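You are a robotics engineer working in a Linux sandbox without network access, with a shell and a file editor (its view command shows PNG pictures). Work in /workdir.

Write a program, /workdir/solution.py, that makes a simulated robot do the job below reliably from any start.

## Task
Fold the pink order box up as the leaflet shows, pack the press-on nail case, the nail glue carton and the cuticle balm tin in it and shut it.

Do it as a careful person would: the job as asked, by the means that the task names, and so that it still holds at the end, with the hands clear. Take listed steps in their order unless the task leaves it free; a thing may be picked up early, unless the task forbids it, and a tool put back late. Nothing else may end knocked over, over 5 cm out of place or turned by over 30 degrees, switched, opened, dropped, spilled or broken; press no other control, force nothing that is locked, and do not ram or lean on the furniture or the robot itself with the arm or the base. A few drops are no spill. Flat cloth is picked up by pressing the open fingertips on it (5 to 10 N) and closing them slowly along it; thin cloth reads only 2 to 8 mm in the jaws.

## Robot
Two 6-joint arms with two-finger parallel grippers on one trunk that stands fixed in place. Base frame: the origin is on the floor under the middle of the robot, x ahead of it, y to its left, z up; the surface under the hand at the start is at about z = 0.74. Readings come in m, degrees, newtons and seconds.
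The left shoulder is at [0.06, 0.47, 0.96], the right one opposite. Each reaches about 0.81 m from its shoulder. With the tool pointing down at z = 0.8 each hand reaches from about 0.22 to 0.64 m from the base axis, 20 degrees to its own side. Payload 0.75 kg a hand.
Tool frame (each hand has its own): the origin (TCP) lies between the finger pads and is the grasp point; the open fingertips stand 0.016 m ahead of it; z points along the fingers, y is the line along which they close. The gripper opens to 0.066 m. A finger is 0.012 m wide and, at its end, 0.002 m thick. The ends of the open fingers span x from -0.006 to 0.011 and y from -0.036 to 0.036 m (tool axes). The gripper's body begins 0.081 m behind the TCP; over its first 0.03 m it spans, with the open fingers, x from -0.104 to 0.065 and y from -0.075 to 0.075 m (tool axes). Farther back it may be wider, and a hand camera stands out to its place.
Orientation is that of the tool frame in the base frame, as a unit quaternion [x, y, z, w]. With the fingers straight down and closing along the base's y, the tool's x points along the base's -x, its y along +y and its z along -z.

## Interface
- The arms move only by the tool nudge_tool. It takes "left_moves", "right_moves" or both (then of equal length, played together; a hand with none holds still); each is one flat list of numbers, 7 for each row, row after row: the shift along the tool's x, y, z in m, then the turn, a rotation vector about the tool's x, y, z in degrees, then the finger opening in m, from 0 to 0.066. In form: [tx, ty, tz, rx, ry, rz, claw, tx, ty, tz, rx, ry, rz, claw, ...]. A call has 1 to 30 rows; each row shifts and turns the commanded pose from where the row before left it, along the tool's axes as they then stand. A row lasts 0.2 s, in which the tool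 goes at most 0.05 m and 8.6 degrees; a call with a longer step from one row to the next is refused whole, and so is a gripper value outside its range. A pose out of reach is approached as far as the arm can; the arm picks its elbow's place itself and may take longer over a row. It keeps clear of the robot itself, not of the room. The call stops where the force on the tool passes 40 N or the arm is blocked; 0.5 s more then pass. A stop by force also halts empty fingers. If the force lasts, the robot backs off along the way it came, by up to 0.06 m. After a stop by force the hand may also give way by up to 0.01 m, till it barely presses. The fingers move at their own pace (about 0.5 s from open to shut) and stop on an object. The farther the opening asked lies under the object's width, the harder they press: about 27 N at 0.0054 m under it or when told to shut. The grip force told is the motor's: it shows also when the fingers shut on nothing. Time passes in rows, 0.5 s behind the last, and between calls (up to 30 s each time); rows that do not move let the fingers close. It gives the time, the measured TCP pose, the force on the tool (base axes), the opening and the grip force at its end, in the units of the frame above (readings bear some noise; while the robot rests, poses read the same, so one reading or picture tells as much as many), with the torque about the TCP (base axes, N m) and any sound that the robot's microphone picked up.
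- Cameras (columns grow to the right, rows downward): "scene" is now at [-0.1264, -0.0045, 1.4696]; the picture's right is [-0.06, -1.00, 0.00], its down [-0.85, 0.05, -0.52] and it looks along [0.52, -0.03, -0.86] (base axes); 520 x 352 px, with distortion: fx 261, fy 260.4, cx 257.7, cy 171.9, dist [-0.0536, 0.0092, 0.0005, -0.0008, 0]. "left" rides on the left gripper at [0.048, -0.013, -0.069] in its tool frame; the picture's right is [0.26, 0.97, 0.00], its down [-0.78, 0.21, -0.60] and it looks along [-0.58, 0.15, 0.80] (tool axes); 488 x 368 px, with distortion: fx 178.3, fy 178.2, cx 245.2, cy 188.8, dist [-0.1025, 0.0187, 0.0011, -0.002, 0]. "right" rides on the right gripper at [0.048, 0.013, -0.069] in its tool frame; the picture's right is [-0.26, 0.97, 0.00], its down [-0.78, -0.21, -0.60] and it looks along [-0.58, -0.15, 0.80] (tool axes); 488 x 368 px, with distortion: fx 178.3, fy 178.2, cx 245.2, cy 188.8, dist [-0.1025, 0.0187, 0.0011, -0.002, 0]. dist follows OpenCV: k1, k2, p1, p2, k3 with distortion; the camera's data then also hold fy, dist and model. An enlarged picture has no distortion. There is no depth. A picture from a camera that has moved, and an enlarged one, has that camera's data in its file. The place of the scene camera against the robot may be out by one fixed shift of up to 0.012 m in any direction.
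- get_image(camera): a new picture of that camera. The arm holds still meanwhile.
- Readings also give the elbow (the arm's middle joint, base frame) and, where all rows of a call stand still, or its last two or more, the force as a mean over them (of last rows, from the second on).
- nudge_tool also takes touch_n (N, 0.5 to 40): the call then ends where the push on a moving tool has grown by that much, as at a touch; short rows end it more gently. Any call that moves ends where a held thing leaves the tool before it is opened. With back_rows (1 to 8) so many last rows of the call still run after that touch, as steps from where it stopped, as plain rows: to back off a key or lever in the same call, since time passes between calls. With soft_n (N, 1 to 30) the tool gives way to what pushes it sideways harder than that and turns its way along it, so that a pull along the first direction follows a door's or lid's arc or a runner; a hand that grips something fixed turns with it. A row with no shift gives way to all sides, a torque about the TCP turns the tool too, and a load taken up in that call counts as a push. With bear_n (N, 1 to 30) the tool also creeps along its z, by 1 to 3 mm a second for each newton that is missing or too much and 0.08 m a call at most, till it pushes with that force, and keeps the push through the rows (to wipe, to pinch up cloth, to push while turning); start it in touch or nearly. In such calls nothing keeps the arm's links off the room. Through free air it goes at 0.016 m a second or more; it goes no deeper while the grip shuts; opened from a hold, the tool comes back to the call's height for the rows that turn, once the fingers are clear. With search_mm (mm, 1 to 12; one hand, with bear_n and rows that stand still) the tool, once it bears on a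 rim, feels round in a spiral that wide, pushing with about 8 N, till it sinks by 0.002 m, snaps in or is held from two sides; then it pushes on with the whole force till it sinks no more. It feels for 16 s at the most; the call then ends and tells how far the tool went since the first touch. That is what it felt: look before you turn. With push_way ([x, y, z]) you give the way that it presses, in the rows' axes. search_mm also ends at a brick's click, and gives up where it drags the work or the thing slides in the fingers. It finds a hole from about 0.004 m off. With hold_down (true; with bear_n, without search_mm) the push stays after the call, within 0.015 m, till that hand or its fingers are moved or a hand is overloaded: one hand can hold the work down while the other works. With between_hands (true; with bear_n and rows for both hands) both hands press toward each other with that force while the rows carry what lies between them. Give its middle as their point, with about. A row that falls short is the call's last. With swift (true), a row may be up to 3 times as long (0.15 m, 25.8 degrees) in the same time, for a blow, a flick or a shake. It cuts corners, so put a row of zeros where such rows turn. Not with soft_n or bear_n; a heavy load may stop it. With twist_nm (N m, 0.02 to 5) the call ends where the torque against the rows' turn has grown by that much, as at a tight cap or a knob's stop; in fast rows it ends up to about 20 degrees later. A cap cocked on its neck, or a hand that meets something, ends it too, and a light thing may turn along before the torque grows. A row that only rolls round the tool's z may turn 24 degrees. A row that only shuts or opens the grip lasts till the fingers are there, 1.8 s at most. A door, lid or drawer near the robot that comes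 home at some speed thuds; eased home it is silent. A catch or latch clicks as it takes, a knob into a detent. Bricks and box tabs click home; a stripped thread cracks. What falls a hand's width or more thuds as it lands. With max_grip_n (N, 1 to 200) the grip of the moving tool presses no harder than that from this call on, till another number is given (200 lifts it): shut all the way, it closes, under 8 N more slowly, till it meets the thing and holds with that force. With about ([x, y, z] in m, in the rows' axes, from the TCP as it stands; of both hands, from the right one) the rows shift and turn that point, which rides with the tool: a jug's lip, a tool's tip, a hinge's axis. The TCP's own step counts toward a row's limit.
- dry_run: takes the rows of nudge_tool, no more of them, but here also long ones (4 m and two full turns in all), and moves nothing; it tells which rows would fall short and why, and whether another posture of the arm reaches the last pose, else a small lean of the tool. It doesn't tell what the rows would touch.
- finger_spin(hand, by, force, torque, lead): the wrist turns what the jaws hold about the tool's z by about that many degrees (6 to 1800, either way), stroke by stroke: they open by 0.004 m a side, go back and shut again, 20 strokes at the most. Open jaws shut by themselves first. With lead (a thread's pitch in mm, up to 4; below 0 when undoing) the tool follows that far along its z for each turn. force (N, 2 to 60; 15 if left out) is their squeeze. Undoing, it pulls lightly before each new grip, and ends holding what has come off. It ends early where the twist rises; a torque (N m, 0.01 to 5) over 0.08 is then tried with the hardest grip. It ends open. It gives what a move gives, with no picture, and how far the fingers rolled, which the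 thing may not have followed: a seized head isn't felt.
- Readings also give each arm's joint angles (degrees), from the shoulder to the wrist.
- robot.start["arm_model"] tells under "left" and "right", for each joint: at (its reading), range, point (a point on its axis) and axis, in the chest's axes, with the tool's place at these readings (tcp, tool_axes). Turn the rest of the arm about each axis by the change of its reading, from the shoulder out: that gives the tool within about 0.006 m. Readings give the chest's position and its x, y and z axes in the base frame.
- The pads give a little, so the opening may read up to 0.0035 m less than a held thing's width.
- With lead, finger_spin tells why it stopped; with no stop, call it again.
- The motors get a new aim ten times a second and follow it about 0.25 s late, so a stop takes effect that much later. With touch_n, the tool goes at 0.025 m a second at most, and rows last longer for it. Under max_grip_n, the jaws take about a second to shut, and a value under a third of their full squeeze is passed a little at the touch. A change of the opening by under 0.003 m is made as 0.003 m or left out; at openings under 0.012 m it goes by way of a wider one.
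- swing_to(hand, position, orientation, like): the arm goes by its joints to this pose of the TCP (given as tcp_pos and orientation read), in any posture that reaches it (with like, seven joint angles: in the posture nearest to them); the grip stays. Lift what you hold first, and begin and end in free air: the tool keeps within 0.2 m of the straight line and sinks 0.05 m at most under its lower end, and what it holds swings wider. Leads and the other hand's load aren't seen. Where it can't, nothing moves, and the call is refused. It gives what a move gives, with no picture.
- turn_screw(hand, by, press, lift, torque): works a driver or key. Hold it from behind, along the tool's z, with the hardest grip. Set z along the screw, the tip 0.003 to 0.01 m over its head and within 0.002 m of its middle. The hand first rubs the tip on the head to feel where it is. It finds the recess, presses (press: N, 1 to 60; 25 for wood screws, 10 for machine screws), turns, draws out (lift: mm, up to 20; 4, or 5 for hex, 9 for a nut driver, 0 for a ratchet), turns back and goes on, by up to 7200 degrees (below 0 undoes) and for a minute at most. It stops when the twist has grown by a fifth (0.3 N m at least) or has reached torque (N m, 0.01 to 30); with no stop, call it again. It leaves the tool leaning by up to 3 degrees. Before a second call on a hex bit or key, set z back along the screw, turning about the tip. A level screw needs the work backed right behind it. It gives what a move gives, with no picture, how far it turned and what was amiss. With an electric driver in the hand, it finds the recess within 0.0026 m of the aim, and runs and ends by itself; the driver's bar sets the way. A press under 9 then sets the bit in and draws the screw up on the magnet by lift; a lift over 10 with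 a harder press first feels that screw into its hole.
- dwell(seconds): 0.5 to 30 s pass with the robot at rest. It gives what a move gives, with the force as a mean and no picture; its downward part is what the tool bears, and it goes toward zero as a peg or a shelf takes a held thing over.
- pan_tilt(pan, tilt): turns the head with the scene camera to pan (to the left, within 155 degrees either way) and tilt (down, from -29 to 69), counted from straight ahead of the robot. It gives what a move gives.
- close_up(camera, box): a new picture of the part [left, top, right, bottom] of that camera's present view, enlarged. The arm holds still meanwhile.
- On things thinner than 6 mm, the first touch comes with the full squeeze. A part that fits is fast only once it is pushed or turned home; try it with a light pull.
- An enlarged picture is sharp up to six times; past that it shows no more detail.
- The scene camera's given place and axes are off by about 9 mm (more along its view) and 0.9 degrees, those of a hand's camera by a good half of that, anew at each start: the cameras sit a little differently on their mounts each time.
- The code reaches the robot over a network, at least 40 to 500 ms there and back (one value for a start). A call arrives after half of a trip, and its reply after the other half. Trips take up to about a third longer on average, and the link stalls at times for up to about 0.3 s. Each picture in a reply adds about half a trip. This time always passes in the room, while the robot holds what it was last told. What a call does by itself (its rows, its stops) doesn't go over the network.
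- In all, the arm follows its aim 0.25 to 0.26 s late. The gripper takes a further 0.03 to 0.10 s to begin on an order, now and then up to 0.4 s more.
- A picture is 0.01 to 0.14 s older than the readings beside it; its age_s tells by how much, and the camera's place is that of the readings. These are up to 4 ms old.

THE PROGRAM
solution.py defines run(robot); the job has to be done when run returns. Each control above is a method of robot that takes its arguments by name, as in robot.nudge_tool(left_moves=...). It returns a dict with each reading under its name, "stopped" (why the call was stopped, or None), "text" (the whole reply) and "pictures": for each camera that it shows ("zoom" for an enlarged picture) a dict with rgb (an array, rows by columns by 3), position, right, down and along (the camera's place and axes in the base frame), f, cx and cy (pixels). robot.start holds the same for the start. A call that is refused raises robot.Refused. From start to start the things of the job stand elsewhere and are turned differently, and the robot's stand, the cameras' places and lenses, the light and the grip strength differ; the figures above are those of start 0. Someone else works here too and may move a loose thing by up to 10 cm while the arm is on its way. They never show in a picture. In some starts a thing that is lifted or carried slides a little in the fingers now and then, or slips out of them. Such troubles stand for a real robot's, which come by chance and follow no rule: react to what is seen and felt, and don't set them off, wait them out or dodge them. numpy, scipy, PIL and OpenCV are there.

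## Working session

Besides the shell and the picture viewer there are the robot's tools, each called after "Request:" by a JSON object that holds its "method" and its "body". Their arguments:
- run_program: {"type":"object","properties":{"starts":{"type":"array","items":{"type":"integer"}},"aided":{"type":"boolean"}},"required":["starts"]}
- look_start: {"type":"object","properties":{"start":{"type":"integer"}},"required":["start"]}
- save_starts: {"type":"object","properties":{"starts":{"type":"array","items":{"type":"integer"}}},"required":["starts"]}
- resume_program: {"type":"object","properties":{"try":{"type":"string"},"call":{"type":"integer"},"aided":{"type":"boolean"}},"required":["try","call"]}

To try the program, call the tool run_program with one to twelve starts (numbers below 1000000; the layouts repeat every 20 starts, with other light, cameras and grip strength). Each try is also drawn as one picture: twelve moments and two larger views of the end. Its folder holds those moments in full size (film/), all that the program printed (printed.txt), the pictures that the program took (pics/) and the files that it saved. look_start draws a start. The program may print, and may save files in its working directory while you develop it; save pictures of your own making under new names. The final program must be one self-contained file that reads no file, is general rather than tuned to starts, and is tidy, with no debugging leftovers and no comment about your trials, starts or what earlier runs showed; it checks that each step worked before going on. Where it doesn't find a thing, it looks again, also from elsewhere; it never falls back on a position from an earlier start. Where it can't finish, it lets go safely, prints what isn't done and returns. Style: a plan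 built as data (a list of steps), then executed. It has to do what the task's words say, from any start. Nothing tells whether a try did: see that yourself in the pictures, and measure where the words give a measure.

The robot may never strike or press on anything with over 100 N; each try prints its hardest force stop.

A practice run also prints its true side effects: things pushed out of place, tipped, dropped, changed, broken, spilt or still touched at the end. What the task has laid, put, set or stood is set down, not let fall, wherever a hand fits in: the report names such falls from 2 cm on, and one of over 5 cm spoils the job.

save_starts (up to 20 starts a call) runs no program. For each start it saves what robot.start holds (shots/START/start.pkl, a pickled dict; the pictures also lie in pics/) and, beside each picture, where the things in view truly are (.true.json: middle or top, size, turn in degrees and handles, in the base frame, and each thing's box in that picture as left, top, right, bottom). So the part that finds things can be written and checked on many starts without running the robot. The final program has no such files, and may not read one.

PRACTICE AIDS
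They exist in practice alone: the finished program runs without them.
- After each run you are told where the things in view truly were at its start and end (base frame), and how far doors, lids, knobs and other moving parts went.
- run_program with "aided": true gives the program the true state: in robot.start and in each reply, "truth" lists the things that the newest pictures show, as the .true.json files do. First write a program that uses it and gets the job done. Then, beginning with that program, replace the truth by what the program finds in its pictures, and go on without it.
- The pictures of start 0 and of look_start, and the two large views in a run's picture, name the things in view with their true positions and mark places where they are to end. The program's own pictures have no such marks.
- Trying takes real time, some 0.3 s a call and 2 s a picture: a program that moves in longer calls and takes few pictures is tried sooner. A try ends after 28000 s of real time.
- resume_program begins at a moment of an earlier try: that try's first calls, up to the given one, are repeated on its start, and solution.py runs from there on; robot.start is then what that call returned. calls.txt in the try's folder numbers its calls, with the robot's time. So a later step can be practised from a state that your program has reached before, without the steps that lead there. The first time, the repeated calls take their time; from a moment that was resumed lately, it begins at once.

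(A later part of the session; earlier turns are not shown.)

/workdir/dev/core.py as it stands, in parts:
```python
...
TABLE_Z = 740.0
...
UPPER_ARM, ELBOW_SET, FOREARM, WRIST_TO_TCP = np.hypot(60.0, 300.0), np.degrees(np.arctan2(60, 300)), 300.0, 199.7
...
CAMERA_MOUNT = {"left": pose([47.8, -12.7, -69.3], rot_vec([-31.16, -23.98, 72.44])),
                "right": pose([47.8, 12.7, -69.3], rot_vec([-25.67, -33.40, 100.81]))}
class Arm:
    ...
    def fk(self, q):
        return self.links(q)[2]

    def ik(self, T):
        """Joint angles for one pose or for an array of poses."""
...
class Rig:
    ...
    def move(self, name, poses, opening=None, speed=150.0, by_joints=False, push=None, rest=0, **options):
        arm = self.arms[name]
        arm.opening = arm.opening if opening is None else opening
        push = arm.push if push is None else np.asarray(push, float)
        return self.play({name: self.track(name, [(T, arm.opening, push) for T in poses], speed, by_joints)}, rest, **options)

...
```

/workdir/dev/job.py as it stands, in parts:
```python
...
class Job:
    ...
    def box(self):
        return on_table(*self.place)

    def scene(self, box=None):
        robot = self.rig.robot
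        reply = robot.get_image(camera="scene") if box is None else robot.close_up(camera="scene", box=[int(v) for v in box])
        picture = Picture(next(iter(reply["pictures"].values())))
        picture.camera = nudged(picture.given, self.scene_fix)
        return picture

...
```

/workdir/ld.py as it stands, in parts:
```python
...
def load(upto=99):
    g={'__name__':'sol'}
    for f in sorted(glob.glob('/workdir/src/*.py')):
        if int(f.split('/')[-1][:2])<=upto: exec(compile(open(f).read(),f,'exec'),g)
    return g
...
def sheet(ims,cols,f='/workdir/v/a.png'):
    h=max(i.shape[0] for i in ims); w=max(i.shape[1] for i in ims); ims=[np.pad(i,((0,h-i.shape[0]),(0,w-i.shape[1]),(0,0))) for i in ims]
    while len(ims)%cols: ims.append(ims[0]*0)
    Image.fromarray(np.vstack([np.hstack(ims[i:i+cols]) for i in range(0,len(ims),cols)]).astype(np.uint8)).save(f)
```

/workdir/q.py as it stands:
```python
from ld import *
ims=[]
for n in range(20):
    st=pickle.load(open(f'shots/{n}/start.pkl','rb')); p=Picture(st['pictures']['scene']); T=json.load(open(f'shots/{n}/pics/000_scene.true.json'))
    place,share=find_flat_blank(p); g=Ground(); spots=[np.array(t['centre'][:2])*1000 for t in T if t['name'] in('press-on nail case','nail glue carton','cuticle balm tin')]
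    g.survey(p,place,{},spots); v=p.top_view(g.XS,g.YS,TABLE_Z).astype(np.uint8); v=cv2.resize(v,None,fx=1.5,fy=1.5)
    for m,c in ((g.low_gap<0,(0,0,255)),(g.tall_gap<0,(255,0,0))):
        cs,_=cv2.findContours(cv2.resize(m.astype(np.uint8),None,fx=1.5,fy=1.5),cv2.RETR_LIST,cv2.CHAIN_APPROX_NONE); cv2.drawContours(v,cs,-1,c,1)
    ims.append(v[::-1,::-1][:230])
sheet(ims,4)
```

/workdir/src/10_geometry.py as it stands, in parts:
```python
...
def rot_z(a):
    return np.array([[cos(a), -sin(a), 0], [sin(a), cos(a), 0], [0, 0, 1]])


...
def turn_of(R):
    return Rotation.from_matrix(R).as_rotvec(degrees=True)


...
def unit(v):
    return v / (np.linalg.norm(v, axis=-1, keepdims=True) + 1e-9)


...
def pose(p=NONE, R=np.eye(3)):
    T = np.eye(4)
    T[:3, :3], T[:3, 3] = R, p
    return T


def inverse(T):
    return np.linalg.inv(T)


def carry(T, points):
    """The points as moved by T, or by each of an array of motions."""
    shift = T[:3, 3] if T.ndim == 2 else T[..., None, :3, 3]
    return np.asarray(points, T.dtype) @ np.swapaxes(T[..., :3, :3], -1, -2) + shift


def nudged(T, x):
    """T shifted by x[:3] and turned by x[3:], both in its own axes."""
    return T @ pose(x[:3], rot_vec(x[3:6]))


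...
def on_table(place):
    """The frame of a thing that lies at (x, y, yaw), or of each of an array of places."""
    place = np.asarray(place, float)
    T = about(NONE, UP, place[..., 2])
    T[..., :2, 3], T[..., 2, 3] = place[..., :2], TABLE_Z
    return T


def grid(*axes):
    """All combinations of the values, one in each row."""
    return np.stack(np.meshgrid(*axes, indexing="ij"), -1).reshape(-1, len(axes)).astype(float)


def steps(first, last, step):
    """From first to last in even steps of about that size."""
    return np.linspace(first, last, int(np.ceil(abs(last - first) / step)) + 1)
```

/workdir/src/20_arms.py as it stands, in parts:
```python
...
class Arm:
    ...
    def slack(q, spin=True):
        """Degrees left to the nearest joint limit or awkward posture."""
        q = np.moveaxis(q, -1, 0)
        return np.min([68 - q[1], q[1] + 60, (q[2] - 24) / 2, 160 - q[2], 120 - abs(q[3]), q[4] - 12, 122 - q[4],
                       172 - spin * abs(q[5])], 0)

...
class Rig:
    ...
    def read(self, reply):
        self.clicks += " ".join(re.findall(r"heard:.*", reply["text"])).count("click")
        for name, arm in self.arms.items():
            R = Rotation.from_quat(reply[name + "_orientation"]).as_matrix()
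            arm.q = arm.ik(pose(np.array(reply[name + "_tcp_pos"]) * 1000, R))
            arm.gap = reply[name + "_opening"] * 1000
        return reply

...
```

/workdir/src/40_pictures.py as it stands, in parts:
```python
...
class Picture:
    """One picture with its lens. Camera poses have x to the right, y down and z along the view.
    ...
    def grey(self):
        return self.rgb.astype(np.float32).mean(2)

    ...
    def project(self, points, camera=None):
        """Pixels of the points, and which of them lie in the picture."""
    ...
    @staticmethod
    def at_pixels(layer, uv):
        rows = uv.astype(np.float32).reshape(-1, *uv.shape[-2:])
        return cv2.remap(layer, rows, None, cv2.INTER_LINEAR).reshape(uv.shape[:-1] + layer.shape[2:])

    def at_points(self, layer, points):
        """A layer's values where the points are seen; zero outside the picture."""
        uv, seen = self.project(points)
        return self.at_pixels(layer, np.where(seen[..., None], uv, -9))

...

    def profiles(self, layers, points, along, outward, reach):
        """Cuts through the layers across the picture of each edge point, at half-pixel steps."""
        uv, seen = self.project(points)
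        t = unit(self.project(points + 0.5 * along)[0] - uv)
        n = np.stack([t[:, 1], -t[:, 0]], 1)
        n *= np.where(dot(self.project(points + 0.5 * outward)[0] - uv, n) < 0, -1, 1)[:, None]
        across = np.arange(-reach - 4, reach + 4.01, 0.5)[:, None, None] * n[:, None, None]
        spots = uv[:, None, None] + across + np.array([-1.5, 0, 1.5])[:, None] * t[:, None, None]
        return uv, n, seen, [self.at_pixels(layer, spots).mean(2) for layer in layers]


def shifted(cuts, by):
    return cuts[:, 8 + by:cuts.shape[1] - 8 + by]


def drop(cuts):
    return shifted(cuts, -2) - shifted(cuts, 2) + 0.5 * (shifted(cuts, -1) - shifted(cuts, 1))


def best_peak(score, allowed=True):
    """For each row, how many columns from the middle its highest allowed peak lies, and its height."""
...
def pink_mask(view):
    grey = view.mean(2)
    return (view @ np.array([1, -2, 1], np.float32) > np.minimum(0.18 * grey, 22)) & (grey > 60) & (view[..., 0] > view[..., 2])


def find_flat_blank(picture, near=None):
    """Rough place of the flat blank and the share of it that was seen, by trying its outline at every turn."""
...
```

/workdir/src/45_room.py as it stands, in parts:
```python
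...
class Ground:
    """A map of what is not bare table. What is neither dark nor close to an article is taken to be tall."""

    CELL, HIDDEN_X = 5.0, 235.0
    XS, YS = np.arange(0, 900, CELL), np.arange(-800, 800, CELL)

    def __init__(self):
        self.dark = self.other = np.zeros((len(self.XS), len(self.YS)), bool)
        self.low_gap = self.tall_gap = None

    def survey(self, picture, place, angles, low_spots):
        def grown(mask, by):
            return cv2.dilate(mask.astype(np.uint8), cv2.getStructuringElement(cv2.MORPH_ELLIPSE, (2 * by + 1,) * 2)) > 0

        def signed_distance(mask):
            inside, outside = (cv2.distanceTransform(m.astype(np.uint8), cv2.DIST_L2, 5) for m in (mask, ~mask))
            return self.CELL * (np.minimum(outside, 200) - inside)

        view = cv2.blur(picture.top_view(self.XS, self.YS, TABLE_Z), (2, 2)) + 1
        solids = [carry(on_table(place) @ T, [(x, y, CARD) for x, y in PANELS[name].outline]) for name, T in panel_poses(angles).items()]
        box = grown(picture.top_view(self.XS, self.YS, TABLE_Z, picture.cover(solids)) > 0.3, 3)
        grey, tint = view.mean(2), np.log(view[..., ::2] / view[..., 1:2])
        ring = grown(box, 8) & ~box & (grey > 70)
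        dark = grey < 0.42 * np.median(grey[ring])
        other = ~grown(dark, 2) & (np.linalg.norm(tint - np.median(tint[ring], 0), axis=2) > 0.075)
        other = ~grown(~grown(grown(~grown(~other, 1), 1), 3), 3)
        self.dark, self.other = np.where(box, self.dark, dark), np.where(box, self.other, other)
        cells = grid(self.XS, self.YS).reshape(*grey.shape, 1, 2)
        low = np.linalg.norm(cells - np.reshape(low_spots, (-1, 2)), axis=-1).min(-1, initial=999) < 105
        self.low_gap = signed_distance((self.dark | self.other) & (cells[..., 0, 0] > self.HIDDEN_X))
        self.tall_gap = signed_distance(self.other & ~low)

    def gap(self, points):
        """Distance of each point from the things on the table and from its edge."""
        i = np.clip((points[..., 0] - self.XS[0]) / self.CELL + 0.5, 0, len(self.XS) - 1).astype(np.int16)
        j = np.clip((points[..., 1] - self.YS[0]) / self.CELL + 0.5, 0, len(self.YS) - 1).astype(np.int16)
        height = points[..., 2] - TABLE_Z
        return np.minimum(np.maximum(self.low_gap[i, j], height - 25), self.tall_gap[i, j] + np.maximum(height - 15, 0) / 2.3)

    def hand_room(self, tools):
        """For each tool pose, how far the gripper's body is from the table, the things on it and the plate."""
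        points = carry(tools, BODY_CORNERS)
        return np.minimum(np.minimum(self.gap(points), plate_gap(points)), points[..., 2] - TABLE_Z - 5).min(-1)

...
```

View /workdir/v/a.png

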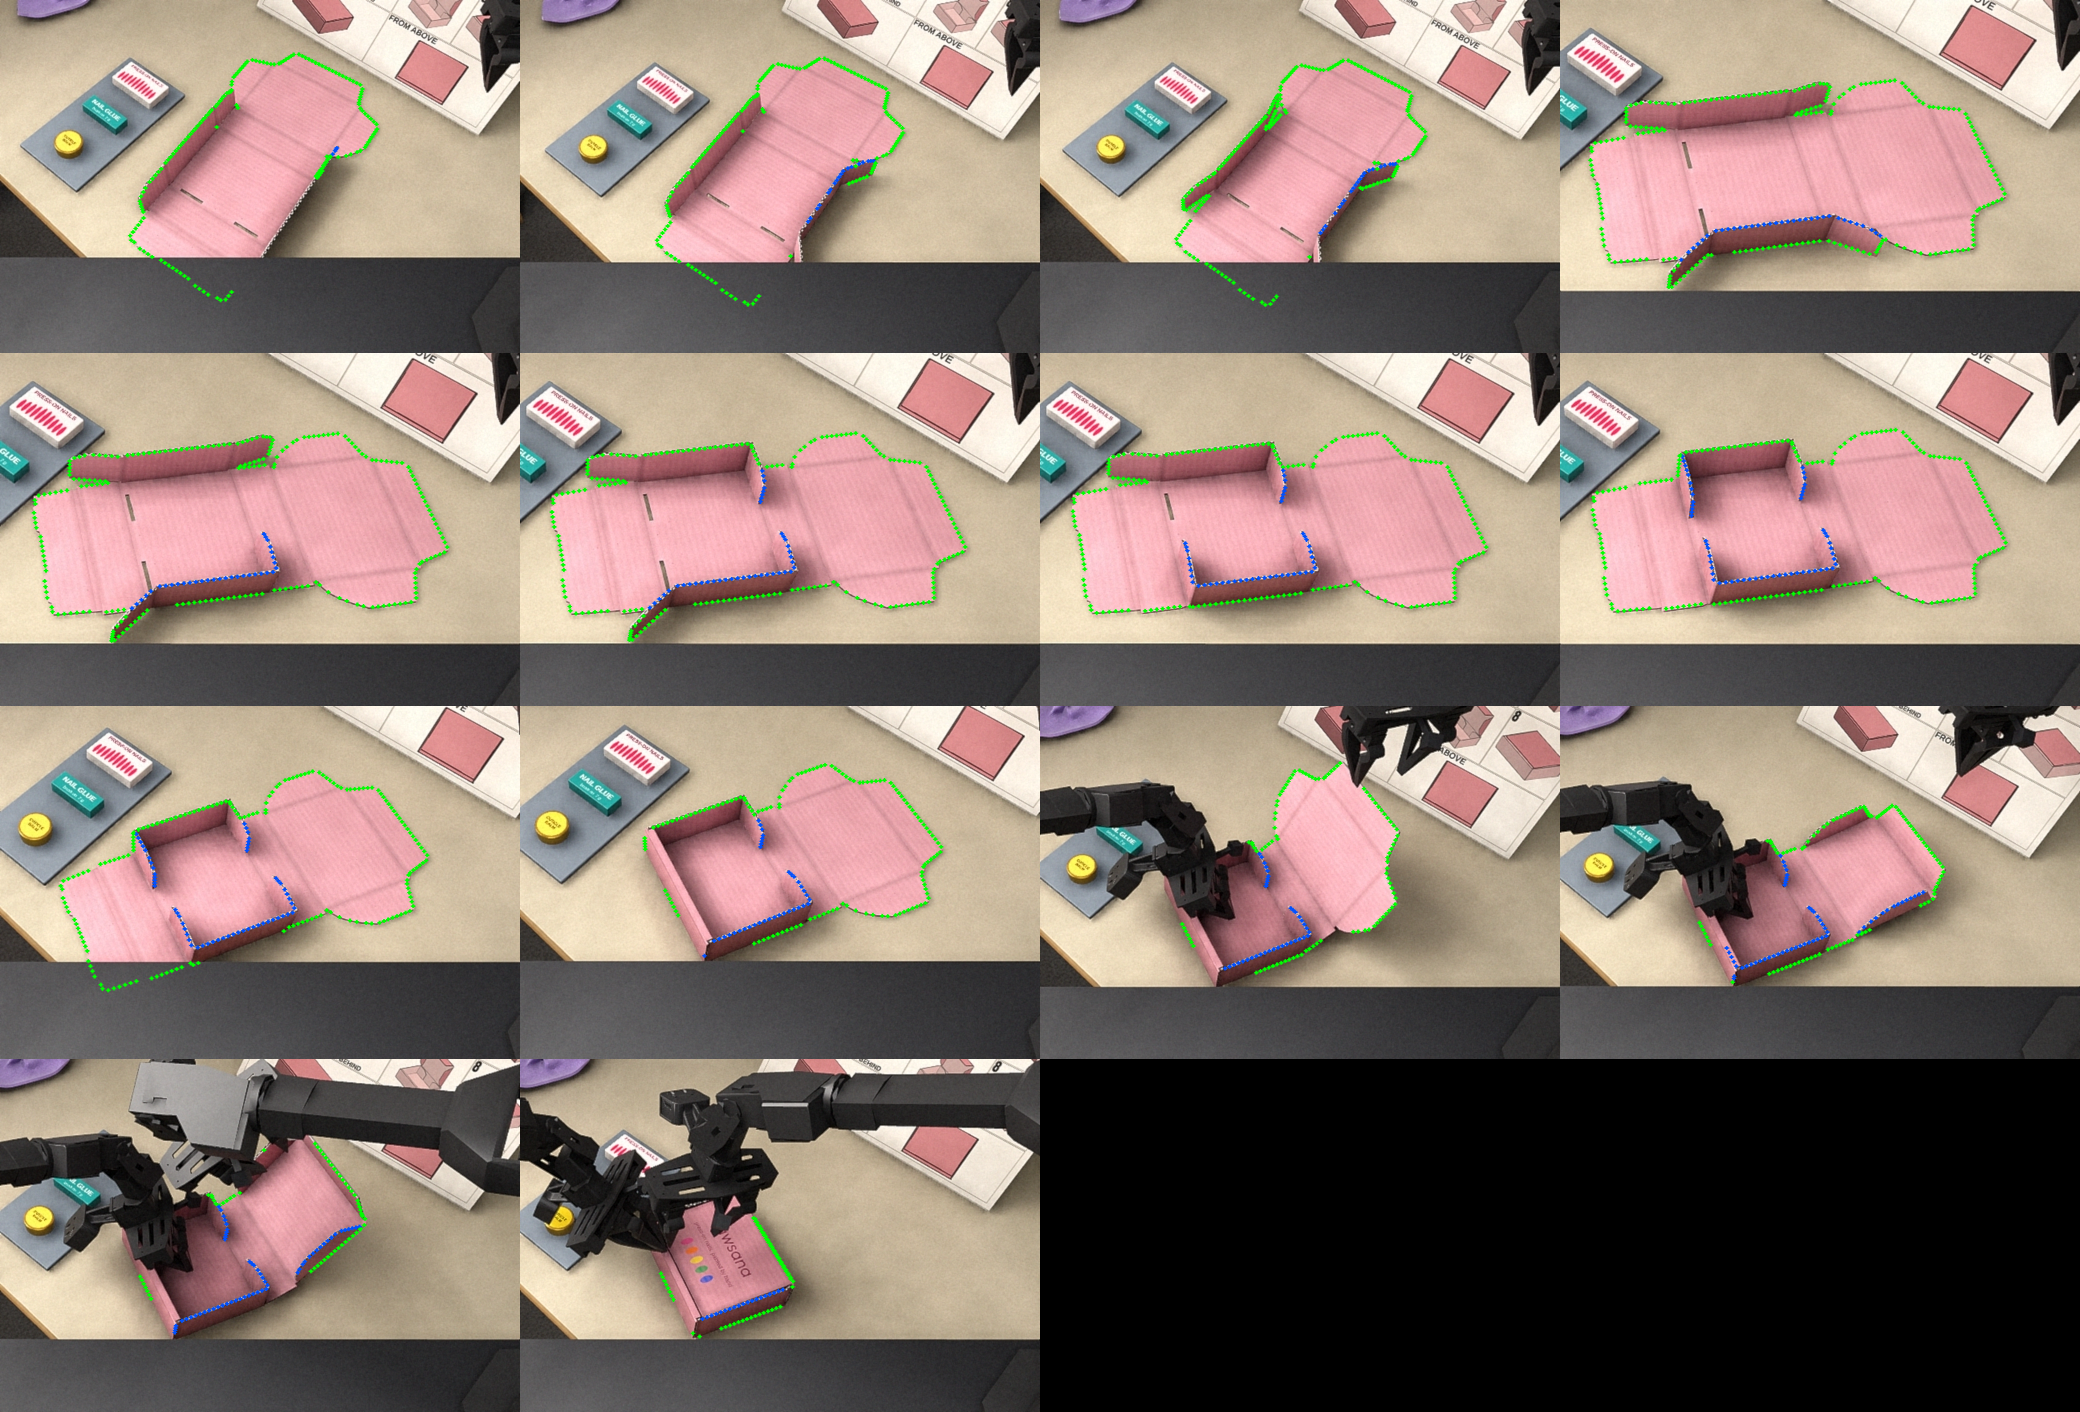

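```bash
cd /workdir && sed -i "s/000_scene.true.json'))$/000_scene.true.json'))['things']/" q.py && time python3 q.py
```

```text
real	0m6.329s
user	0m6.310s
sys	0m0.224s
```

View /workdir/v/a.png

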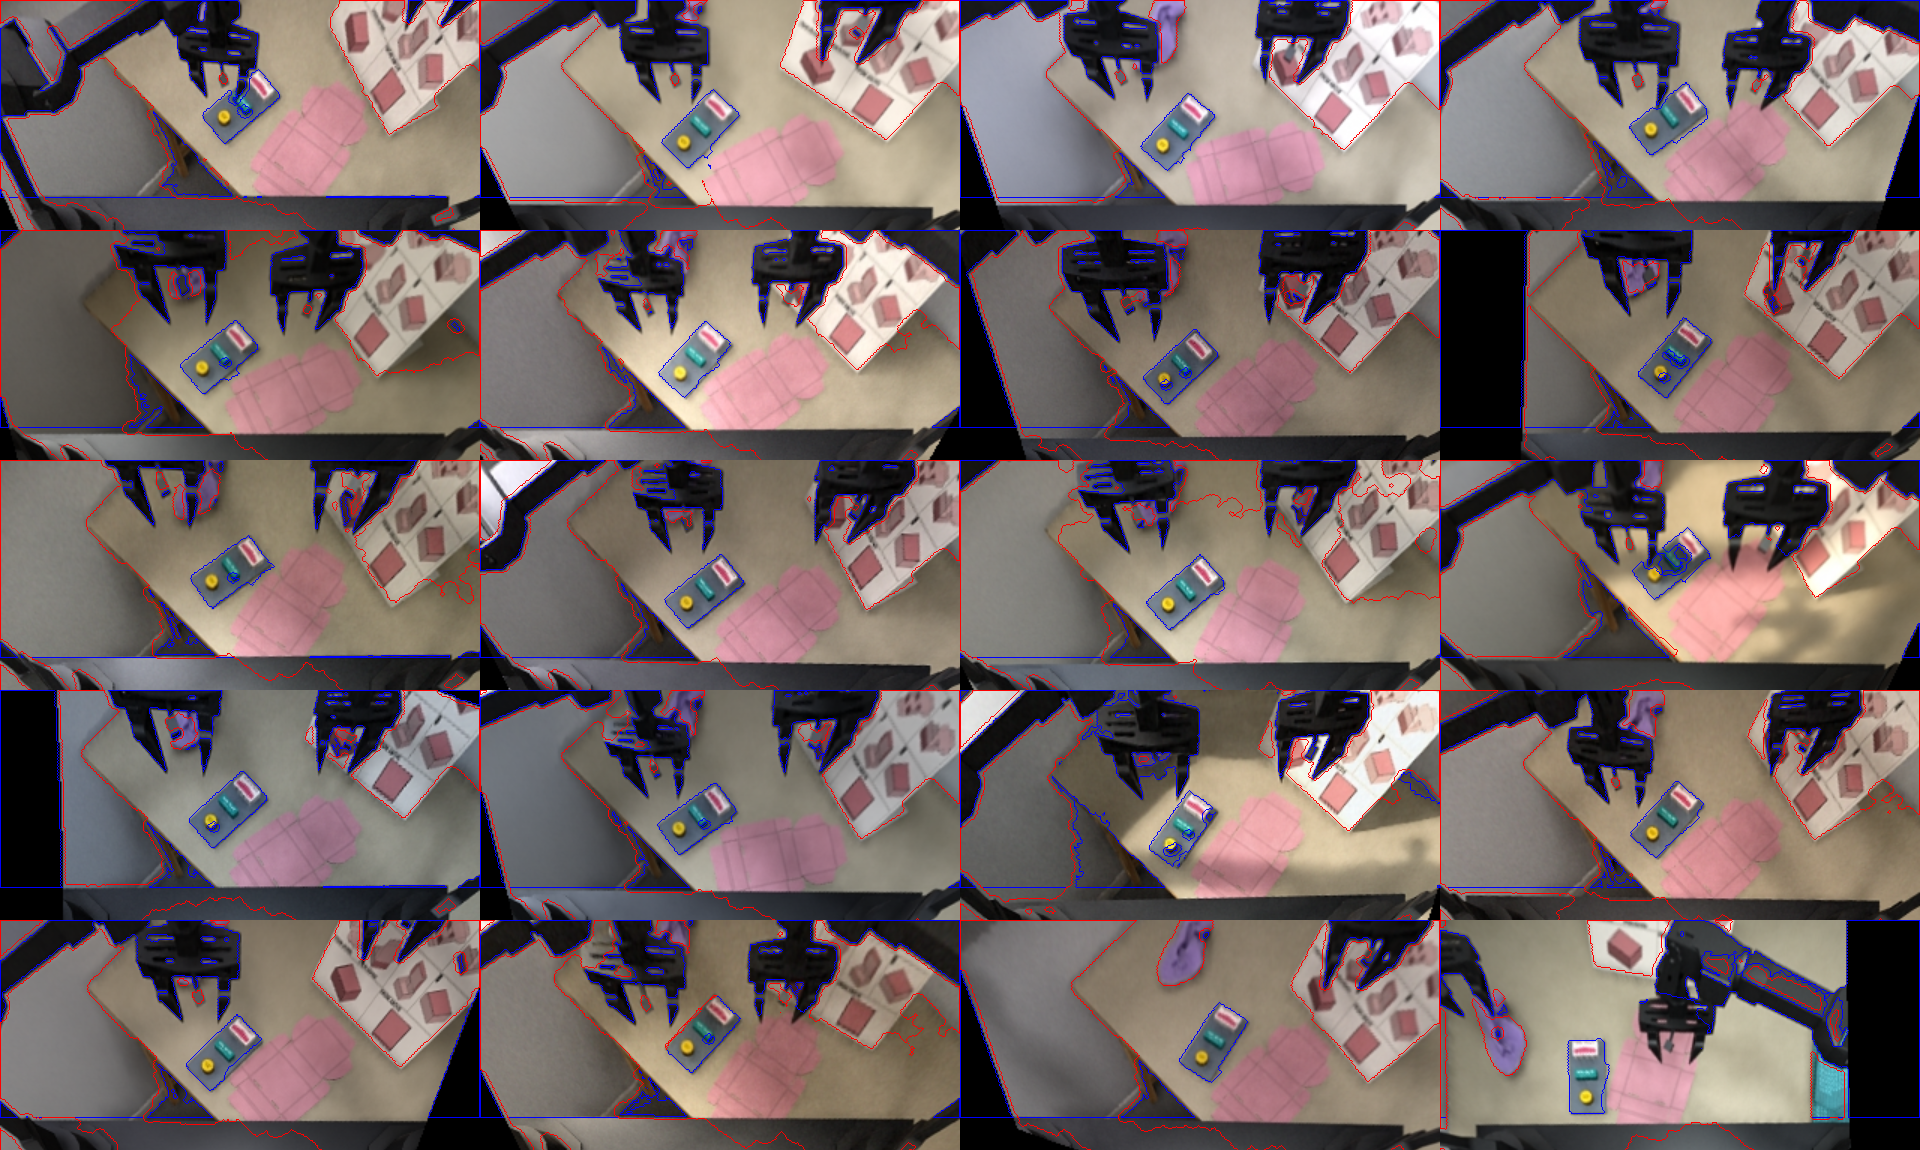

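```bash
cd /workdir && ls runs/039_start5 | head; for r in 039 040 044 045 049 052 064; do f=$(ls runs/${r}_start5/*.py 2>/dev/null | head -1); echo "== $r $f"; [ -n "$f" ] && sed -n '/^def run(robot)/,$p' $f | cut -c1-260; done; cat e_front.py | cut -c1-220 | tail -12
```

```text
calls.txt
ck_244.pkl
film
film.png
pics
printed.txt
solution.py
== 039 runs/039_start5/solution.py
def run(robot):
    job=restore(robot); away(job,'right'); unhold(job,'left'); away(job,'left'); look(job)
    fold_panel(job,'right','right side',(81.5,35),0,47.2,6,150,30,[(x,y) for x in (-20,10) for y in (-50,-35)])
    fold_panel(job,'right','left side',(-81.5,35),180,47.2,6,150,30,[(x,y) for x in (-10,20,45) for y in (-50,-35)])
    checkpoint(job,'sides')
== 040 runs/040_start5/solution.py
def run(robot):
    job=restore(robot); job.angles['left front ear']=-13.4
    carry_box(job,'right',-1,[(328,-165,-145),(345,-163,-172)]); away(job,'right'); look(job)
    twist_ear(job,'right',1,1,[(x,y) for x in (-50,0) for y in (-150,-100,-40)],156)
    twist_ear(job,'right',-1,1,[(x,y) for x in (50,0) for y in (-150,-100,-40)],156)
    twist_ear(job,'right',1,-1,[(x,y) for x in (-50,-25) for y in (-150,-135)],156)
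    twist_ear(job,'right',-1,-1,[(x,y) for x in (50,25) for y in (-150,-135)],156)
    carry_box(job,'right',-1,[(325,-135,-165),(310,-112,-158)]); away(job,'right'); look(job)
    checkpoint(job,'ears'); print(job.angles)
    front(job)
== 044 runs/044_start5/solution.py
def run(robot):
    job=restore(robot); h='left'; p,f=-8,1; rig=job.rig
    def W(rows): return [(np.array([0,r[0],r[1]]),jaws(90,r[2],p),r[3],np.array([0,*(r[4:] or (0,0))],float)) for r in rows]
    def st(): print('    tip',tip_now(job,h,f)); peek(job,h)
    go(job,h,f,W([(-70,11,0,24,2,-3)]),rest=4,tag='open'); st()
    go(job,h,f,W([(-70,11,0,0,0,0)]),rest=5,tag='shut'); st()
    if rig.arms[h].gap>12:
        go(job,h,f,W([(-70,8,0,24,2,-3)]),rest=4,tag='open'); st()
        go(job,h,f,W([(-70,8,0,0,0,0)]),rest=5,tag='shut'); st()
    checkpoint(job,'shut')
    go(job,h,f,W([(-64,10,0,0,0,-10)]),tag='down',speed=30,rest=3); st()
    go(job,h,f,W([(-64,9,0,0,0,-18)]),tag='down',speed=30,rest=3); st()
    go(job,h,f,W([(-64,10,0,0,0,0)]),tag='down',speed=30,rest=3); st()
    rig.grip(h,16); peek(job,h)
    checkpoint(job,'pinched')
== 045 runs/045_start5/solution.py
def run(robot):
    job=restore(robot); h='left'; p,f=-8,1; rig=job.rig
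    def W(rows): return [(np.array([0,r[0],r[1]]),jaws(90,r[2],p),r[3],np.array([0,*(r[4:] or (0,0))],float)) for r in rows]
    def st(): print('    tip',tip_now(job,h,f)); peek(job,h)
    go(job,h,f,W([(-76,17,0,26,0,0)]),rest=4,tag='open'); st()
    if job.angles['inner']+job.angles['top']<170: return
    go(job,h,f,W([(-76,70,0,26,0,0)]),tag='up'); rig.grip(h,0); rig.anchor(h)
    go(job,h,f,W([(-63.8,58,0,0,0,0)]),settle=1); st()
    for F in (5,10,15,20):
        go(job,h,f,W([(-63.8,50,0,0,0,-F)]),tag='down',speed=30,rest=3); print(rig.reply['text'][-300:] if F==15 else '', rig.reply.keys() if F==15 else ''); st()
    go(job,h,f,W([(-63.8,50,0,0,0,0),(-63.8,90,0,0,0,0)])); st()
    unhold(job,'right'); away(job,'left'); away(job,'right'); look(job)
    checkpoint(job,'locked')
== 049 runs/049_start5/solution.py
def run(robot):
    job=restore(robot)
    probe(job,'left','left wing',(-77,188),180,38.6,[(x,y) for x in (20,50) for y in (175,200)],10)
    probe(job,'right','right wing',(77,188),0,38.6,[(x,y) for x in (-20,-50) for y in (175,200)],10)
== 052 runs/052_start5/solution.py
def run(robot):
    job=restore(robot)
    sweep_lid(job,'right')
    checkpoint(job,'raised')
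    twist_wing(job,'right',-1,e=68)
    checkpoint(job,'lw')
    twist_wing(job,'right',1,e=92)
    checkpoint(job,'rw')
== 064 runs/064_start5/solution.py
def run(robot):
    job=restore(robot)
    bend_flap(job,'right')
    checkpoint(job,'flap')
    tuck(job,'right')
    job.rig.robot.dwell(seconds=10)
    go(job,h,f,W(back,p),settle=1); peek(job,h)
    a=job.rig.arms['right']; job.rig.move('right',[a.target],push=job.box[:3,:3]@[0,-5,-18])
    checkpoint(job,'curled')
    go(job,h,f,W(sweep[:4],p),tag='s1',speed=40); peek(job,h)
    go(job,h,f,W(sweep[4:],p),tag='s2',speed=40,rest=2); peek(job,h)
    checkpoint(job,'front up')
    for i,j in ((0,1),(1,2),(2,4),(4,6),(6,8)):
        go(job,h,f,W(roll[i:j],p),tag=f'r{j}',speed=30,rest=2); peek(job,h)
    job.rig.grip(h,0); print(job.rig.arms[h].gap); peek(job,h)
    job.rig.grip(h,30); peek(job,h)
    checkpoint(job,'rolled')
```

```bash
cd /workdir && ls src && for r in 041 042 043; do f=runs/${r}_start5/solution.py; echo "== $r"; sed -n '/^def run(robot)/,$p' $f | cut -c1-260; grep -v '^   #' runs/${r}_start5/printed.txt | cut -c1-170 | head -24; done
```

```text
10_geometry.py
20_arms.py
30_box.py
40_pictures.py
45_room.py
55_tracking.py
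== 041
def run(robot):
    job=restore(robot); h='left'; p,f=-8,1; rig=job.rig
    def W(rows): return [(np.array([0,r[0],r[1]]),jaws(90,r[2],p),r[3],np.array([0,*(r[4:] or (0,0))],float)) for r in rows]
    a=rig.arms['right']; rig.move('right',[a.target],push=job.box[:3,:3]@[0,0,-15])
    go(job,h,f,W([(-70,22,0,44),(-70,9,0,44)]),tag='low',settle=1); print(tip_now(job,h,f)); peek(job,h)
    go(job,h,f,W([(-68.5,9,0,o) for o in (38,32,26,20,14,9)]),tag='sq',speed=30,rest=3); print(tip_now(job,h,f)); peek(job,h)
    rig.grip(h,0); print(rig.arms[h].gap); peek(job,h)
    if job.angles['inner']<80:
        go(job,h,f,W([(-68.5,9,r,0) for r in (3,6,9,12,15)]),tag='roll',speed=30,rest=3); peek(job,h)
        go(job,h,f,W([(-68.5,9,r,0) for r in (10,5,0)]),tag='roll',speed=30,rest=3); peek(job,h)
    rig.grip(h,30); peek(job,h)
    checkpoint(job,'pinched')
  low err [0. 0. 0.] rot [0. 0. 0.] F [-1. 10.  1.] gap 43.0
[ -1.01 -68.34  16.49]
   SEE 418 left box [0.321, -0.109, 0.741] -156.0 tilt 0; inner wall 47.3; front wall 89.7; wall top 84.4; right front ear 90.1; right back ear 89.9; left front ear 89.6;
  sq err [0. 0. 0.] rot [0. 0. 0.] F [ 1. -3. -0.] gap 8.3
[  0.39 -66.43   4.11]
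   SEE 420 left box [0.32, -0.111, 0.742] -157.0 tilt 0; inner wall 110.1; wall top 70.1; left side 89.6
8.3
   SEE 422 left box [0.32, -0.112, 0.742] -157.0 tilt 0
   SEE 424 left box [0.317, -0.105, 0.741] -158.0 tilt 0; inner wall 84.2; front wall 87.1; wall top 68.3; right front ear 89.5; left back ear 89.4
CHECKPOINT pinched call 424
== 042
def run(robot):
    job=restore(robot); h='left'; p,f=-8,1; rig=job.rig
    def W(rows): return [(np.array([0,r[0],r[1]]),jaws(90,r[2],p),r[3],np.array([0,*(r[4:] or (0,0))],float)) for r in rows]
    a=rig.arms['right']; rig.move('right',[a.target],push=job.box[:3,:3]@[0,0,-15])
    rig.grip(h,44)
    go(job,h,f,W([(-70,22,0,44),(-70,11,0,44)]),tag='low',settle=1); print(tip_now(job,h,f)); peek(job,h)
    go(job,h,f,W([(-68.5,11,0,o) for o in (38,32,26,20,14,9,0)]),tag='sq',speed=30,rest=3); print(tip_now(job,h,f)); peek(job,h)
    go(job,h,f,W([(-63,11,0,0,0,-10)]),tag='down',speed=30,rest=3); print(tip_now(job,h,f)); peek(job,h)
    go(job,h,f,W([(-63,10,0,0,0,-20)]),tag='down',speed=30,rest=3); print(tip_now(job,h,f)); peek(job,h)
    if job.angles['top']<85:
        go(job,h,f,W([(-63,10,-r,0,0,-15) for r in (3,6,9)]),tag='roll',speed=30,rest=3); peek(job,h)
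    go(job,h,f,W([(-63,10,0,0,0,0)]),tag='down',speed=30,rest=3); print(tip_now(job,h,f)); peek(job,h)
    rig.grip(h,30); peek(job,h)
    checkpoint(job,'pinched')
  low err [ 0.4 -1.5 -3.8] rot [-0.5 -0.1 -0.1] F [-1. -1. -0.] gap 44.4
[  0.44 -71.82   7.41]
   SEE 424 left box [0.322, -0.111, 0.741] -156.0 tilt 0; front wall 78.4; inner wall 44.9; wall top 71.3; right back ear 89.9; left back ear 90.2; right side 90.4; left 
  sq err [ 1.7  1.2 -4.6] rot [ 0.3 -0.5 -0.4] F [-1. 24. -2.] gap 37.7
[  1.72 -86.08   6.27]
   SEE 426 left box [0.316, -0.1, 0.741] -158.0 tilt 0; front wall 75.6; inner wall 96.6; wall top 26.7
  down err [ 1.3 -4.9 -5. ] rot [-1.  -0.2 -0.4] F [  2. -11.  10.] gap 36.3
[  1.25 -86.34   6.32]
   SEE 428 left box [0.315, -0.099, 0.741] -158.0 tilt 0; front wall 76.7; inner wall 106.6; wall top 17.4; left side 89.2
  down err [ 1.5 -3.5 -6.1] rot [-0.9 -0.1 -0.2] F [-0.  1. 19.] gap 34.5
[  1.45 -83.96   4.16]
   SEE 430 left box [0.315, -0.1, 0.741] -158.0 tilt 0; front wall 79.0; inner wall 116.8; wall top 8.5
Traceback (most recent call last):
  File "solution.py", line 1086, in run
    go(job,h,f,W([(-63,10,-r,0,0,-15) for r in (3,6,9)]),tag='roll',speed=30,rest=3); peek(job,h)
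    ~~^^^^^^^^^^^^^^^^^^^^^^^^^^^^^^^^^^^^^^^^^^^^^^^^^^^^^^^^^^^^^^^^^^^^^^^^^^^^^^
  File "solution.py", line 1009, in go
    return run_poses(job, h, [(tip_pose(*p[:3], flip), *p[2:]) for p in poses], **kw)
  File "solution.py", line 946, in run_poses
    t = rig.track(h, [job.box @ p[0]], None, speed, push=B @ np.array(p[2], float) if len(p) > 2 else None)
== 043
def run(robot):
    job=restore(robot); h='left'; p,f=-8,1; rig=job.rig
    def W(rows): return [(np.array([0,r[0],r[1]]),jaws(90,r[2],p),r[3],np.array([0,*(r[4:] or (0,0))],float)) for r in rows]
    roll=[(-68.1,z,r,o,f,g) for z,r,o,f,g in ((39,36,47,8,-1),(29,30,47,8,-4),(26,19,45,7,-5),(24,8,42,5,-5),(20,2,36,3,-4),(14.5,0,28,2,-3),(11.5,0,19,0,-2),(10.5,0,9,0,0),(10.5,0,0,0,0))]
    go(job,h,f,W(roll[:1]),rest=2)
    go(job,h,f,W(roll[1:6]),tag='r',speed=30,rest=1); print(tip_now(job,h,f)); peek(job,h)
    go(job,h,f,W(roll[6:]),tag='r',speed=30,rest=4); print(tip_now(job,h,f)); peek(job,h)
    checkpoint(job,'squeezed')
    if rig.arms[h].gap>12: return
    go(job,h,f,W([(-63.2,10,0,0,0,-10)]),tag='down',speed=30,rest=3); print(tip_now(job,h,f)); peek(job,h)
    go(job,h,f,W([(-63.2,9,0,0,0,-18)]),tag='down',speed=30,rest=3); print(tip_now(job,h,f)); peek(job,h)
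    go(job,h,f,W([(-63.2,10,0,0,0,0)]),tag='down',speed=30,rest=3); print(tip_now(job,h,f)); peek(job,h)
    rig.grip(h,20); peek(job,h)
    checkpoint(job,'pinched')
  r err [-1.6  2.   1.9] rot [0.5 0.  0.3] F [ -0. -11.  -0.] gap 27.8
[ -1.51 -65.83  16.26]
   SEE 404 left box [0.322, -0.111, 0.741] -157.0 tilt 0; inner wall 53.2; front wall 89.5; wall top 96.8; right front ear 89.6; left front ear 89.6; right back ear 89.9;
  r err [-1.1  6.7  7. ] rot [ 1.8 -0.2 -0.1] F [ 0. 13. -1.] gap 17.0
[ -1.07 -69.43  17.24]
   SEE 406 left box [0.32, -0.108, 0.741] -157.0 tilt 0; inner wall 82.1; front wall 88.6; wall top 83.2
CHECKPOINT squeezed call 406
```

```bash
cd /workdir && python3 - <<'E'
s=open('src/45_room.py').read()
s=s.replace('''    """A map of what is not bare table. What is neither dark nor close to an article is taken to be tall."""''','''    """A map of what is not bare table. A patch with pink print on it is the leaflet and stands tall; the rest is low."""''')
s=s.replace('''        self.dark = self.other = np.zeros((len(self.XS), len(self.YS)), bool)''','''        self.taken = self.tall = np.zeros((len(self.XS), len(self.YS)), bool)''')
old=s[s.index("        other = ~grown(dark, 2)"):s.index("    def gap(self")]
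new='''        cells = grid(self.XS, self.YS).reshape(*grey.shape, 1, 2)
        in_view = cells[..., 0, 0] > self.HIDDEN_X
        other = in_view & ~box & ~grown(dark, 2) & (np.linalg.norm(tint - np.median(tint[ring], 0), axis=2) > 0.075)
        other = ~grown(~grown(~grown(~other, 1), 4), 3)
        apart = np.linalg.norm(cells - np.reshape(low_spots, (-1, 2)), axis=-1).min(-1, initial=999) > 105
        patches = cv2.connectedComponents((other & apart).astype(np.uint8))[1]
        printed = np.bincount(patches[pink_mask(view) & ~grown(box, 4)], minlength=patches.max() + 1) > 40
        self.taken = np.where(box, self.taken, other | dark & in_view)
        self.tall = np.where(box, self.tall, printed[patches] & (patches > 0))
        self.low_gap, self.tall_gap = signed_distance(self.taken), signed_distance(self.tall)

'''
s=s.replace(old,new)
open('src/45_room.py','w').write(s)
E
cat > src/50_calibration.py <<'E'
# ---------------------------------------------------------------- calibration on the flat blank

Sightings = namedtuple("Sightings", "points seen_at normals")
HandView = namedtuple("HandView", "arm q gap picture rim")
FINGER = np.array([[-0.9, -0.15, 15.5], [9.0, -0.15, 15.5], [-0.9, 1.3, 15.5], [9.0, 1.3, 15.5],
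                   [-11.9, 2.9, -15], [15.3, 2.9, -15], [-11.9, 14.05, -15], [15.3, 14.05, -15]])


def misses(picture, camera, edges):
    """Pixels by which the edges would be off if the camera stood there, in the frame of their points."""
    return dot(picture.project(edges.points, camera)[0] - edges.seen_at, edges.normals)


def rim_edges(picture, camera, reach):
    """Where pink ends against something that is not the robot, near each point of the flat blank's rim."""
    uv, n, seen, (pink, grey) = picture.profiles(camera, (picture.magenta, picture.grey), RIM_POINTS,
                                                 np.cross(RIM_NORMALS, UP), RIM_NORMALS, reach)
    inside = shifted(pink, -6)
    allowed = (shifted(grey, 8) > 0.35 * shifted(grey, -8)) & (inside > np.maximum(15, 0.1 * shifted(grey, -6)))
    offset, height = best_peak(drop(pink), allowed & (shifted(pink, 6) < 0.45 * inside))
    found = seen & (height > 12)
    return Sightings(RIM_POINTS[found], (uv + 0.5 * offset[:, None] * n)[found], n[found])


def finger_edges(picture, mount, gap, reach):
    """The outline of both fingertips in a hand's own picture."""
    rows = []
    for side in (-1, 1):
        corners = (FINGER + gap / 2 * Y) * [1, side, 1]
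        d = carry(inverse(mount), corners)
        hull = list(cv2.convexHull((1000 * d[:, :2] / d[:, 2:]).astype(np.float32), returnPoints=False).ravel())
        for a, b in zip(hull, hull[1:] + hull[:1]):
            if 5 not in (a, b) and min(a, b) < 4 and abs(a - b) != 2:
                spots = corners[a] + np.linspace(0.15, 0.85, 8 if max(a, b) >= 4 else 3)[:, None] * (corners[b] - corners[a])
                rows += [(spot, (corners[b] - corners[a]) / 30, (spot - corners.mean(0)) / 10) for spot in spots]
    points, along, outward = (np.array(column) for column in zip(*rows))
    uv, n, seen, (grey,) = picture.profiles(mount, (picture.grey,), points, along, outward, reach)
    offset, height = best_peak(-drop(grey), (shifted(grey, -6) < 0.6 * shifted(grey, 6)) & (shifted(grey, 6) > 60))
    found = seen & (height > 30)
    return Sightings(points[found], (uv + 0.5 * offset[:, None] * n)[found], n[found])


def sight_rim(picture, place):
    """The edges of the flat blank in a picture whose camera pose is only roughly known."""
    rough, x = inverse(on_table(find_flat_blank(picture, place)[0])) @ picture.camera, np.zeros(6)
    for reach in (14, 10, 6, 3, 2):
        edges = rim_edges(picture, nudged(rough, x), reach)
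        x = least_squares(lambda x: np.r_[misses(picture, nudged(rough, x), edges), x / [10, 10, 10, 3, 3, 3]], x,
                          loss="soft_l1" if reach > 8 else "cauchy", f_scale=max(0.4, reach / 8), max_nfev=25, x_scale="jac").x
    agree = np.abs(misses(picture, nudged(rough, x), edges)) < 1
    return Sightings(*(part[agree] for part in edges))


def survey_poses(arm, lens, box, ground, count=6):
    """Poses over the blank that tell most about the arm's errors."""
    rng, choices = np.random.default_rng(0), []
    for _ in range(12000):
        wrist = carry(box, rng.uniform([-300, -300, 150], [300, 200, 340]))
        q = np.r_[arm.ik(pose(wrist + WRIST_TO_TCP * UP))[:3], rng.uniform([-50, 25, -130], [50, 110, 130])]
        T = arm.fk(q)
        if arm.slack(q) < 4 or T[2, 2] > -0.5 or T[2, 3] < TABLE_Z + 85 or ground.hand_room(T) < 55:
            continue
        uv, seen = lens.project(carry(box, RIM_POINTS[::3]), T @ arm.mount)
        seen &= (uv[:, 1] < 0.5 * lens.size[1]) | (np.abs(uv[:, 0] - lens.centre[0]) < 50)
        if seen.mean() > 0.45 and np.linalg.norm(T[:3, 3] - box[:3, 3]) < 260:
            moves = [inverse(T) @ arm.fk(q + e) for e in np.eye(6)]
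            J = np.hstack([np.array([np.r_[move[:3, 3], 3 * turn_of(move[:3, :3])] for move in moves]).T,
                           3 * np.eye(6)[:, 3:], np.vstack([T[:2, :3].T, np.zeros((3, 2))])])
            choices.append((q, seen.mean() * J.T @ J))
        if len(choices) == 150:
            break
    known, chosen = np.eye(11), []
    for _ in range(min(count, len(choices))):
        q, gain = choices.pop(int(np.argmax([np.linalg.slogdet(known + gain)[1] for _, gain in choices])))
        known, chosen = known + gain, chosen + [q]
    return [arm.fk(q) for q in sorted(chosen, key=lambda q: q[5])]


def calibrate(arms, place, scene, scene_rim, views):
    """Fit the blank's place, the joint offsets and all camera mounts to the views of the flat blank.

    Returns the blank's place, the scene camera's correction and the median miss of the worst view in pixels."""
    spread = np.r_[30, 30, 5, 7, 7, 12, 0.6, 0.6, 0.6, np.tile([1, 0.7, 0.7, 2.5, 1.5, 3, 6, 6, 8, 0.35, 0.35, 0.35], 2),
                   np.tile([0.06, 0.1, 0.1, 0.15, 0.15, 0.15], len(views))]
    own = dict(zip(arms, (slice(9, 21), slice(21, 33))))

    def all_misses(x):
        to_blank = inverse(on_table(place + x[:3]))
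        parts = [misses(scene, to_blank @ nudged(scene.given, x[3:9]), scene_rim)]
        for view, play, finger in zip(views, x[33:].reshape(-1, 6), fingers):
            errors = x[own[view.arm]]
            mount = nudged(CAMERA_MOUNT[view.arm.name], errors[6:])
            camera = to_blank @ view.arm.fk(view.q + errors[:6] + play) @ mount
            parts.append(np.r_[misses(view.picture, camera, view.rim), misses(view.picture, mount, finger) if finger else []])
        return parts

    x = np.zeros(len(spread))
    for reach, scales in ((0, (1000, 3, 1, 0.5)), (5, (3, 1, 0.5)), (2, (1, 0.5, 0.5))):
        fingers = [reach and finger_edges(view.picture, view.arm.mount, view.gap, reach) for view in views]
        for scale in scales:
            r = np.concatenate(all_misses(x))
            J = np.stack([(np.concatenate(all_misses(x + 0.01 * e)) - r) / 0.01 for e in np.eye(len(x))], 1)
            weight = 1 / (1 + (r / scale) ** 2)
            x -= np.linalg.solve(J.T @ (J * weight[:, None]) + np.diag(spread ** -2.0), J.T @ (r * weight) + x / spread ** 2)
        for arm in arms:
            arm.offset, arm.mount = x[own[arm]][:6].copy(), nudged(CAMERA_MOUNT[arm.name], x[own[arm]][6:])
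    return place + x[:3], x[3:9], max(np.median(np.abs(part)) for part in all_misses(x))
E
python3 - <<'E'
s=open('/workdir/src/40_pictures.py').read()
old=s[s.index("    def profiles"):s.index("        across = np.arange(-reach")]
new='''    def profiles(self, camera, layers, points, along, outward, reach):
        """Cuts through the layers across the picture of each edge point, at half-pixel steps."""
        uv, seen = self.project(points, camera)
        t = unit(self.project(points + 0.5 * along, camera)[0] - uv)
        n = np.stack([t[:, 1], -t[:, 0]], 1)
        n *= np.where(dot(self.project(points + 0.5 * outward, camera)[0] - uv, n) < 0, -1, 1)[:, None]
'''
s=s.replace(old,new).replace("cv2.remap(layer, rows, None, cv2.INTER_LINEAR)","cv2.remap(layer, rows, None, cv2.INTER_LINEAR, borderMode=border)").replace("def at_pixels(layer, uv):","def at_pixels(layer, uv, border=cv2.BORDER_CONSTANT):").replace("self.at_pixels(layer, spots).mean(2)","self.at_pixels(layer, spots, cv2.BORDER_REPLICATE).mean(2)")
open('/workdir/src/40_pictures.py','w').write(s)
E
cat > q2.py <<'E'
from ld import *
ims=[]
for n in range(20):
    st=pickle.load(open(f'shots/{n}/start.pkl','rb')); p=Picture(st['pictures']['scene']); T=json.load(open(f'shots/{n}/pics/000_scene.true.json'))['things']
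    row=[]
    for t in T:
        if t['name'] in('press-on nail case','nail glue carton','cuticle balm tin','order board','pink order box'):
            c=np.array(t['centre'])*1000; c[2]=t['foot_top_z'][1]*1000
            v=p.at_points(p.rgb.astype(np.float32),(c+grid(np.arange(-9,10,3),np.arange(-6,7,3),[0])@rot_z(t['yaw']).T+(rot_z(t['yaw'])@[0,40,0] if 'board' in t['name'] else 0))[None]).reshape(-1,3)
            row.append(str(np.median(v,0).astype(int)))
    print(n,*row)
E
python3 q2.py; python3 - <<'E'
import sys; sys.path.insert(0,'/workdir')
from ld import *
ims=[]
for f in ('runs/040_start5/pics/312_zoom.png','runs/039_start5/pics/246_zoom.png'):
    im=np.array(Image.open('/workdir/'+f).convert('RGB')); ims.append(cv2.resize(im[40:200,0:200],None,fx=3,fy=3,interpolation=cv2.INTER_CUBIC))
sheet(ims,2)
E
```

```text
0 [224 158 168] [226 163 171] [27 88 90] [85 71 31] [ 65 115 116]
1 [247 178 192] [211  96 124] [ 84 173 169] [224 188  30] [ 97 106 115]
2 [217 153 177] [250 225 239] [ 75 148 159] [247 218  68]
3 [202 143 157] [200  93 122] [ 58 149 148] [228 191  45]
4 [187 131 135] [194 175 169] [ 64 102 100] [224 196  61]
5 [238 168 176] [251 237 236] [ 99 151 151] [120 123 119] [128 133 140]
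6 [162 108 121] [186 164 167] [ 61 126 126] [150 124  58]
7 [184 126 136] [162  66  86] [ 51 118 115] [188 155  20]
8 [203 143 153] [199 135 141] [33 79 77] [93 74 24] [60 89 91]
9 [210 145 161] [205 127 147] [46 91 93] [224 189  51] [ 73  93 103]
10 [229 166 183] [208  96 124] [ 74 166 164] [227 192  23] [ 95 107 118]
11 [255 182 176] [191  92 101] [32 80 74] [223 182  48] [54 67 68]
12 [180 134 158] [164  73 108] [ 29 124 134] [176 158  43]
13 [169 122 142] [183 126 148] [ 63 136 144] [191 167  41] [62 73 87]
14 [214 148 154] [191 174 149] [116 126 129] [127 133 136]
15 [214 142 146] [163 142 134] [76 85 89] [129 114  66] [113 105  99]
16 [194 135 149] [178  73 100] [ 49 139 138] [225 190  38]
17 [178 117 116] [177 151 138] [32 74 73] [85 90 91]
18 [178 120 131] [177  89 109] [ 52 130 128] [213 177  46]
19 [229 168 183] [245 197 215] [ 95 193 192] [236 214  38] [100 114 124]
```

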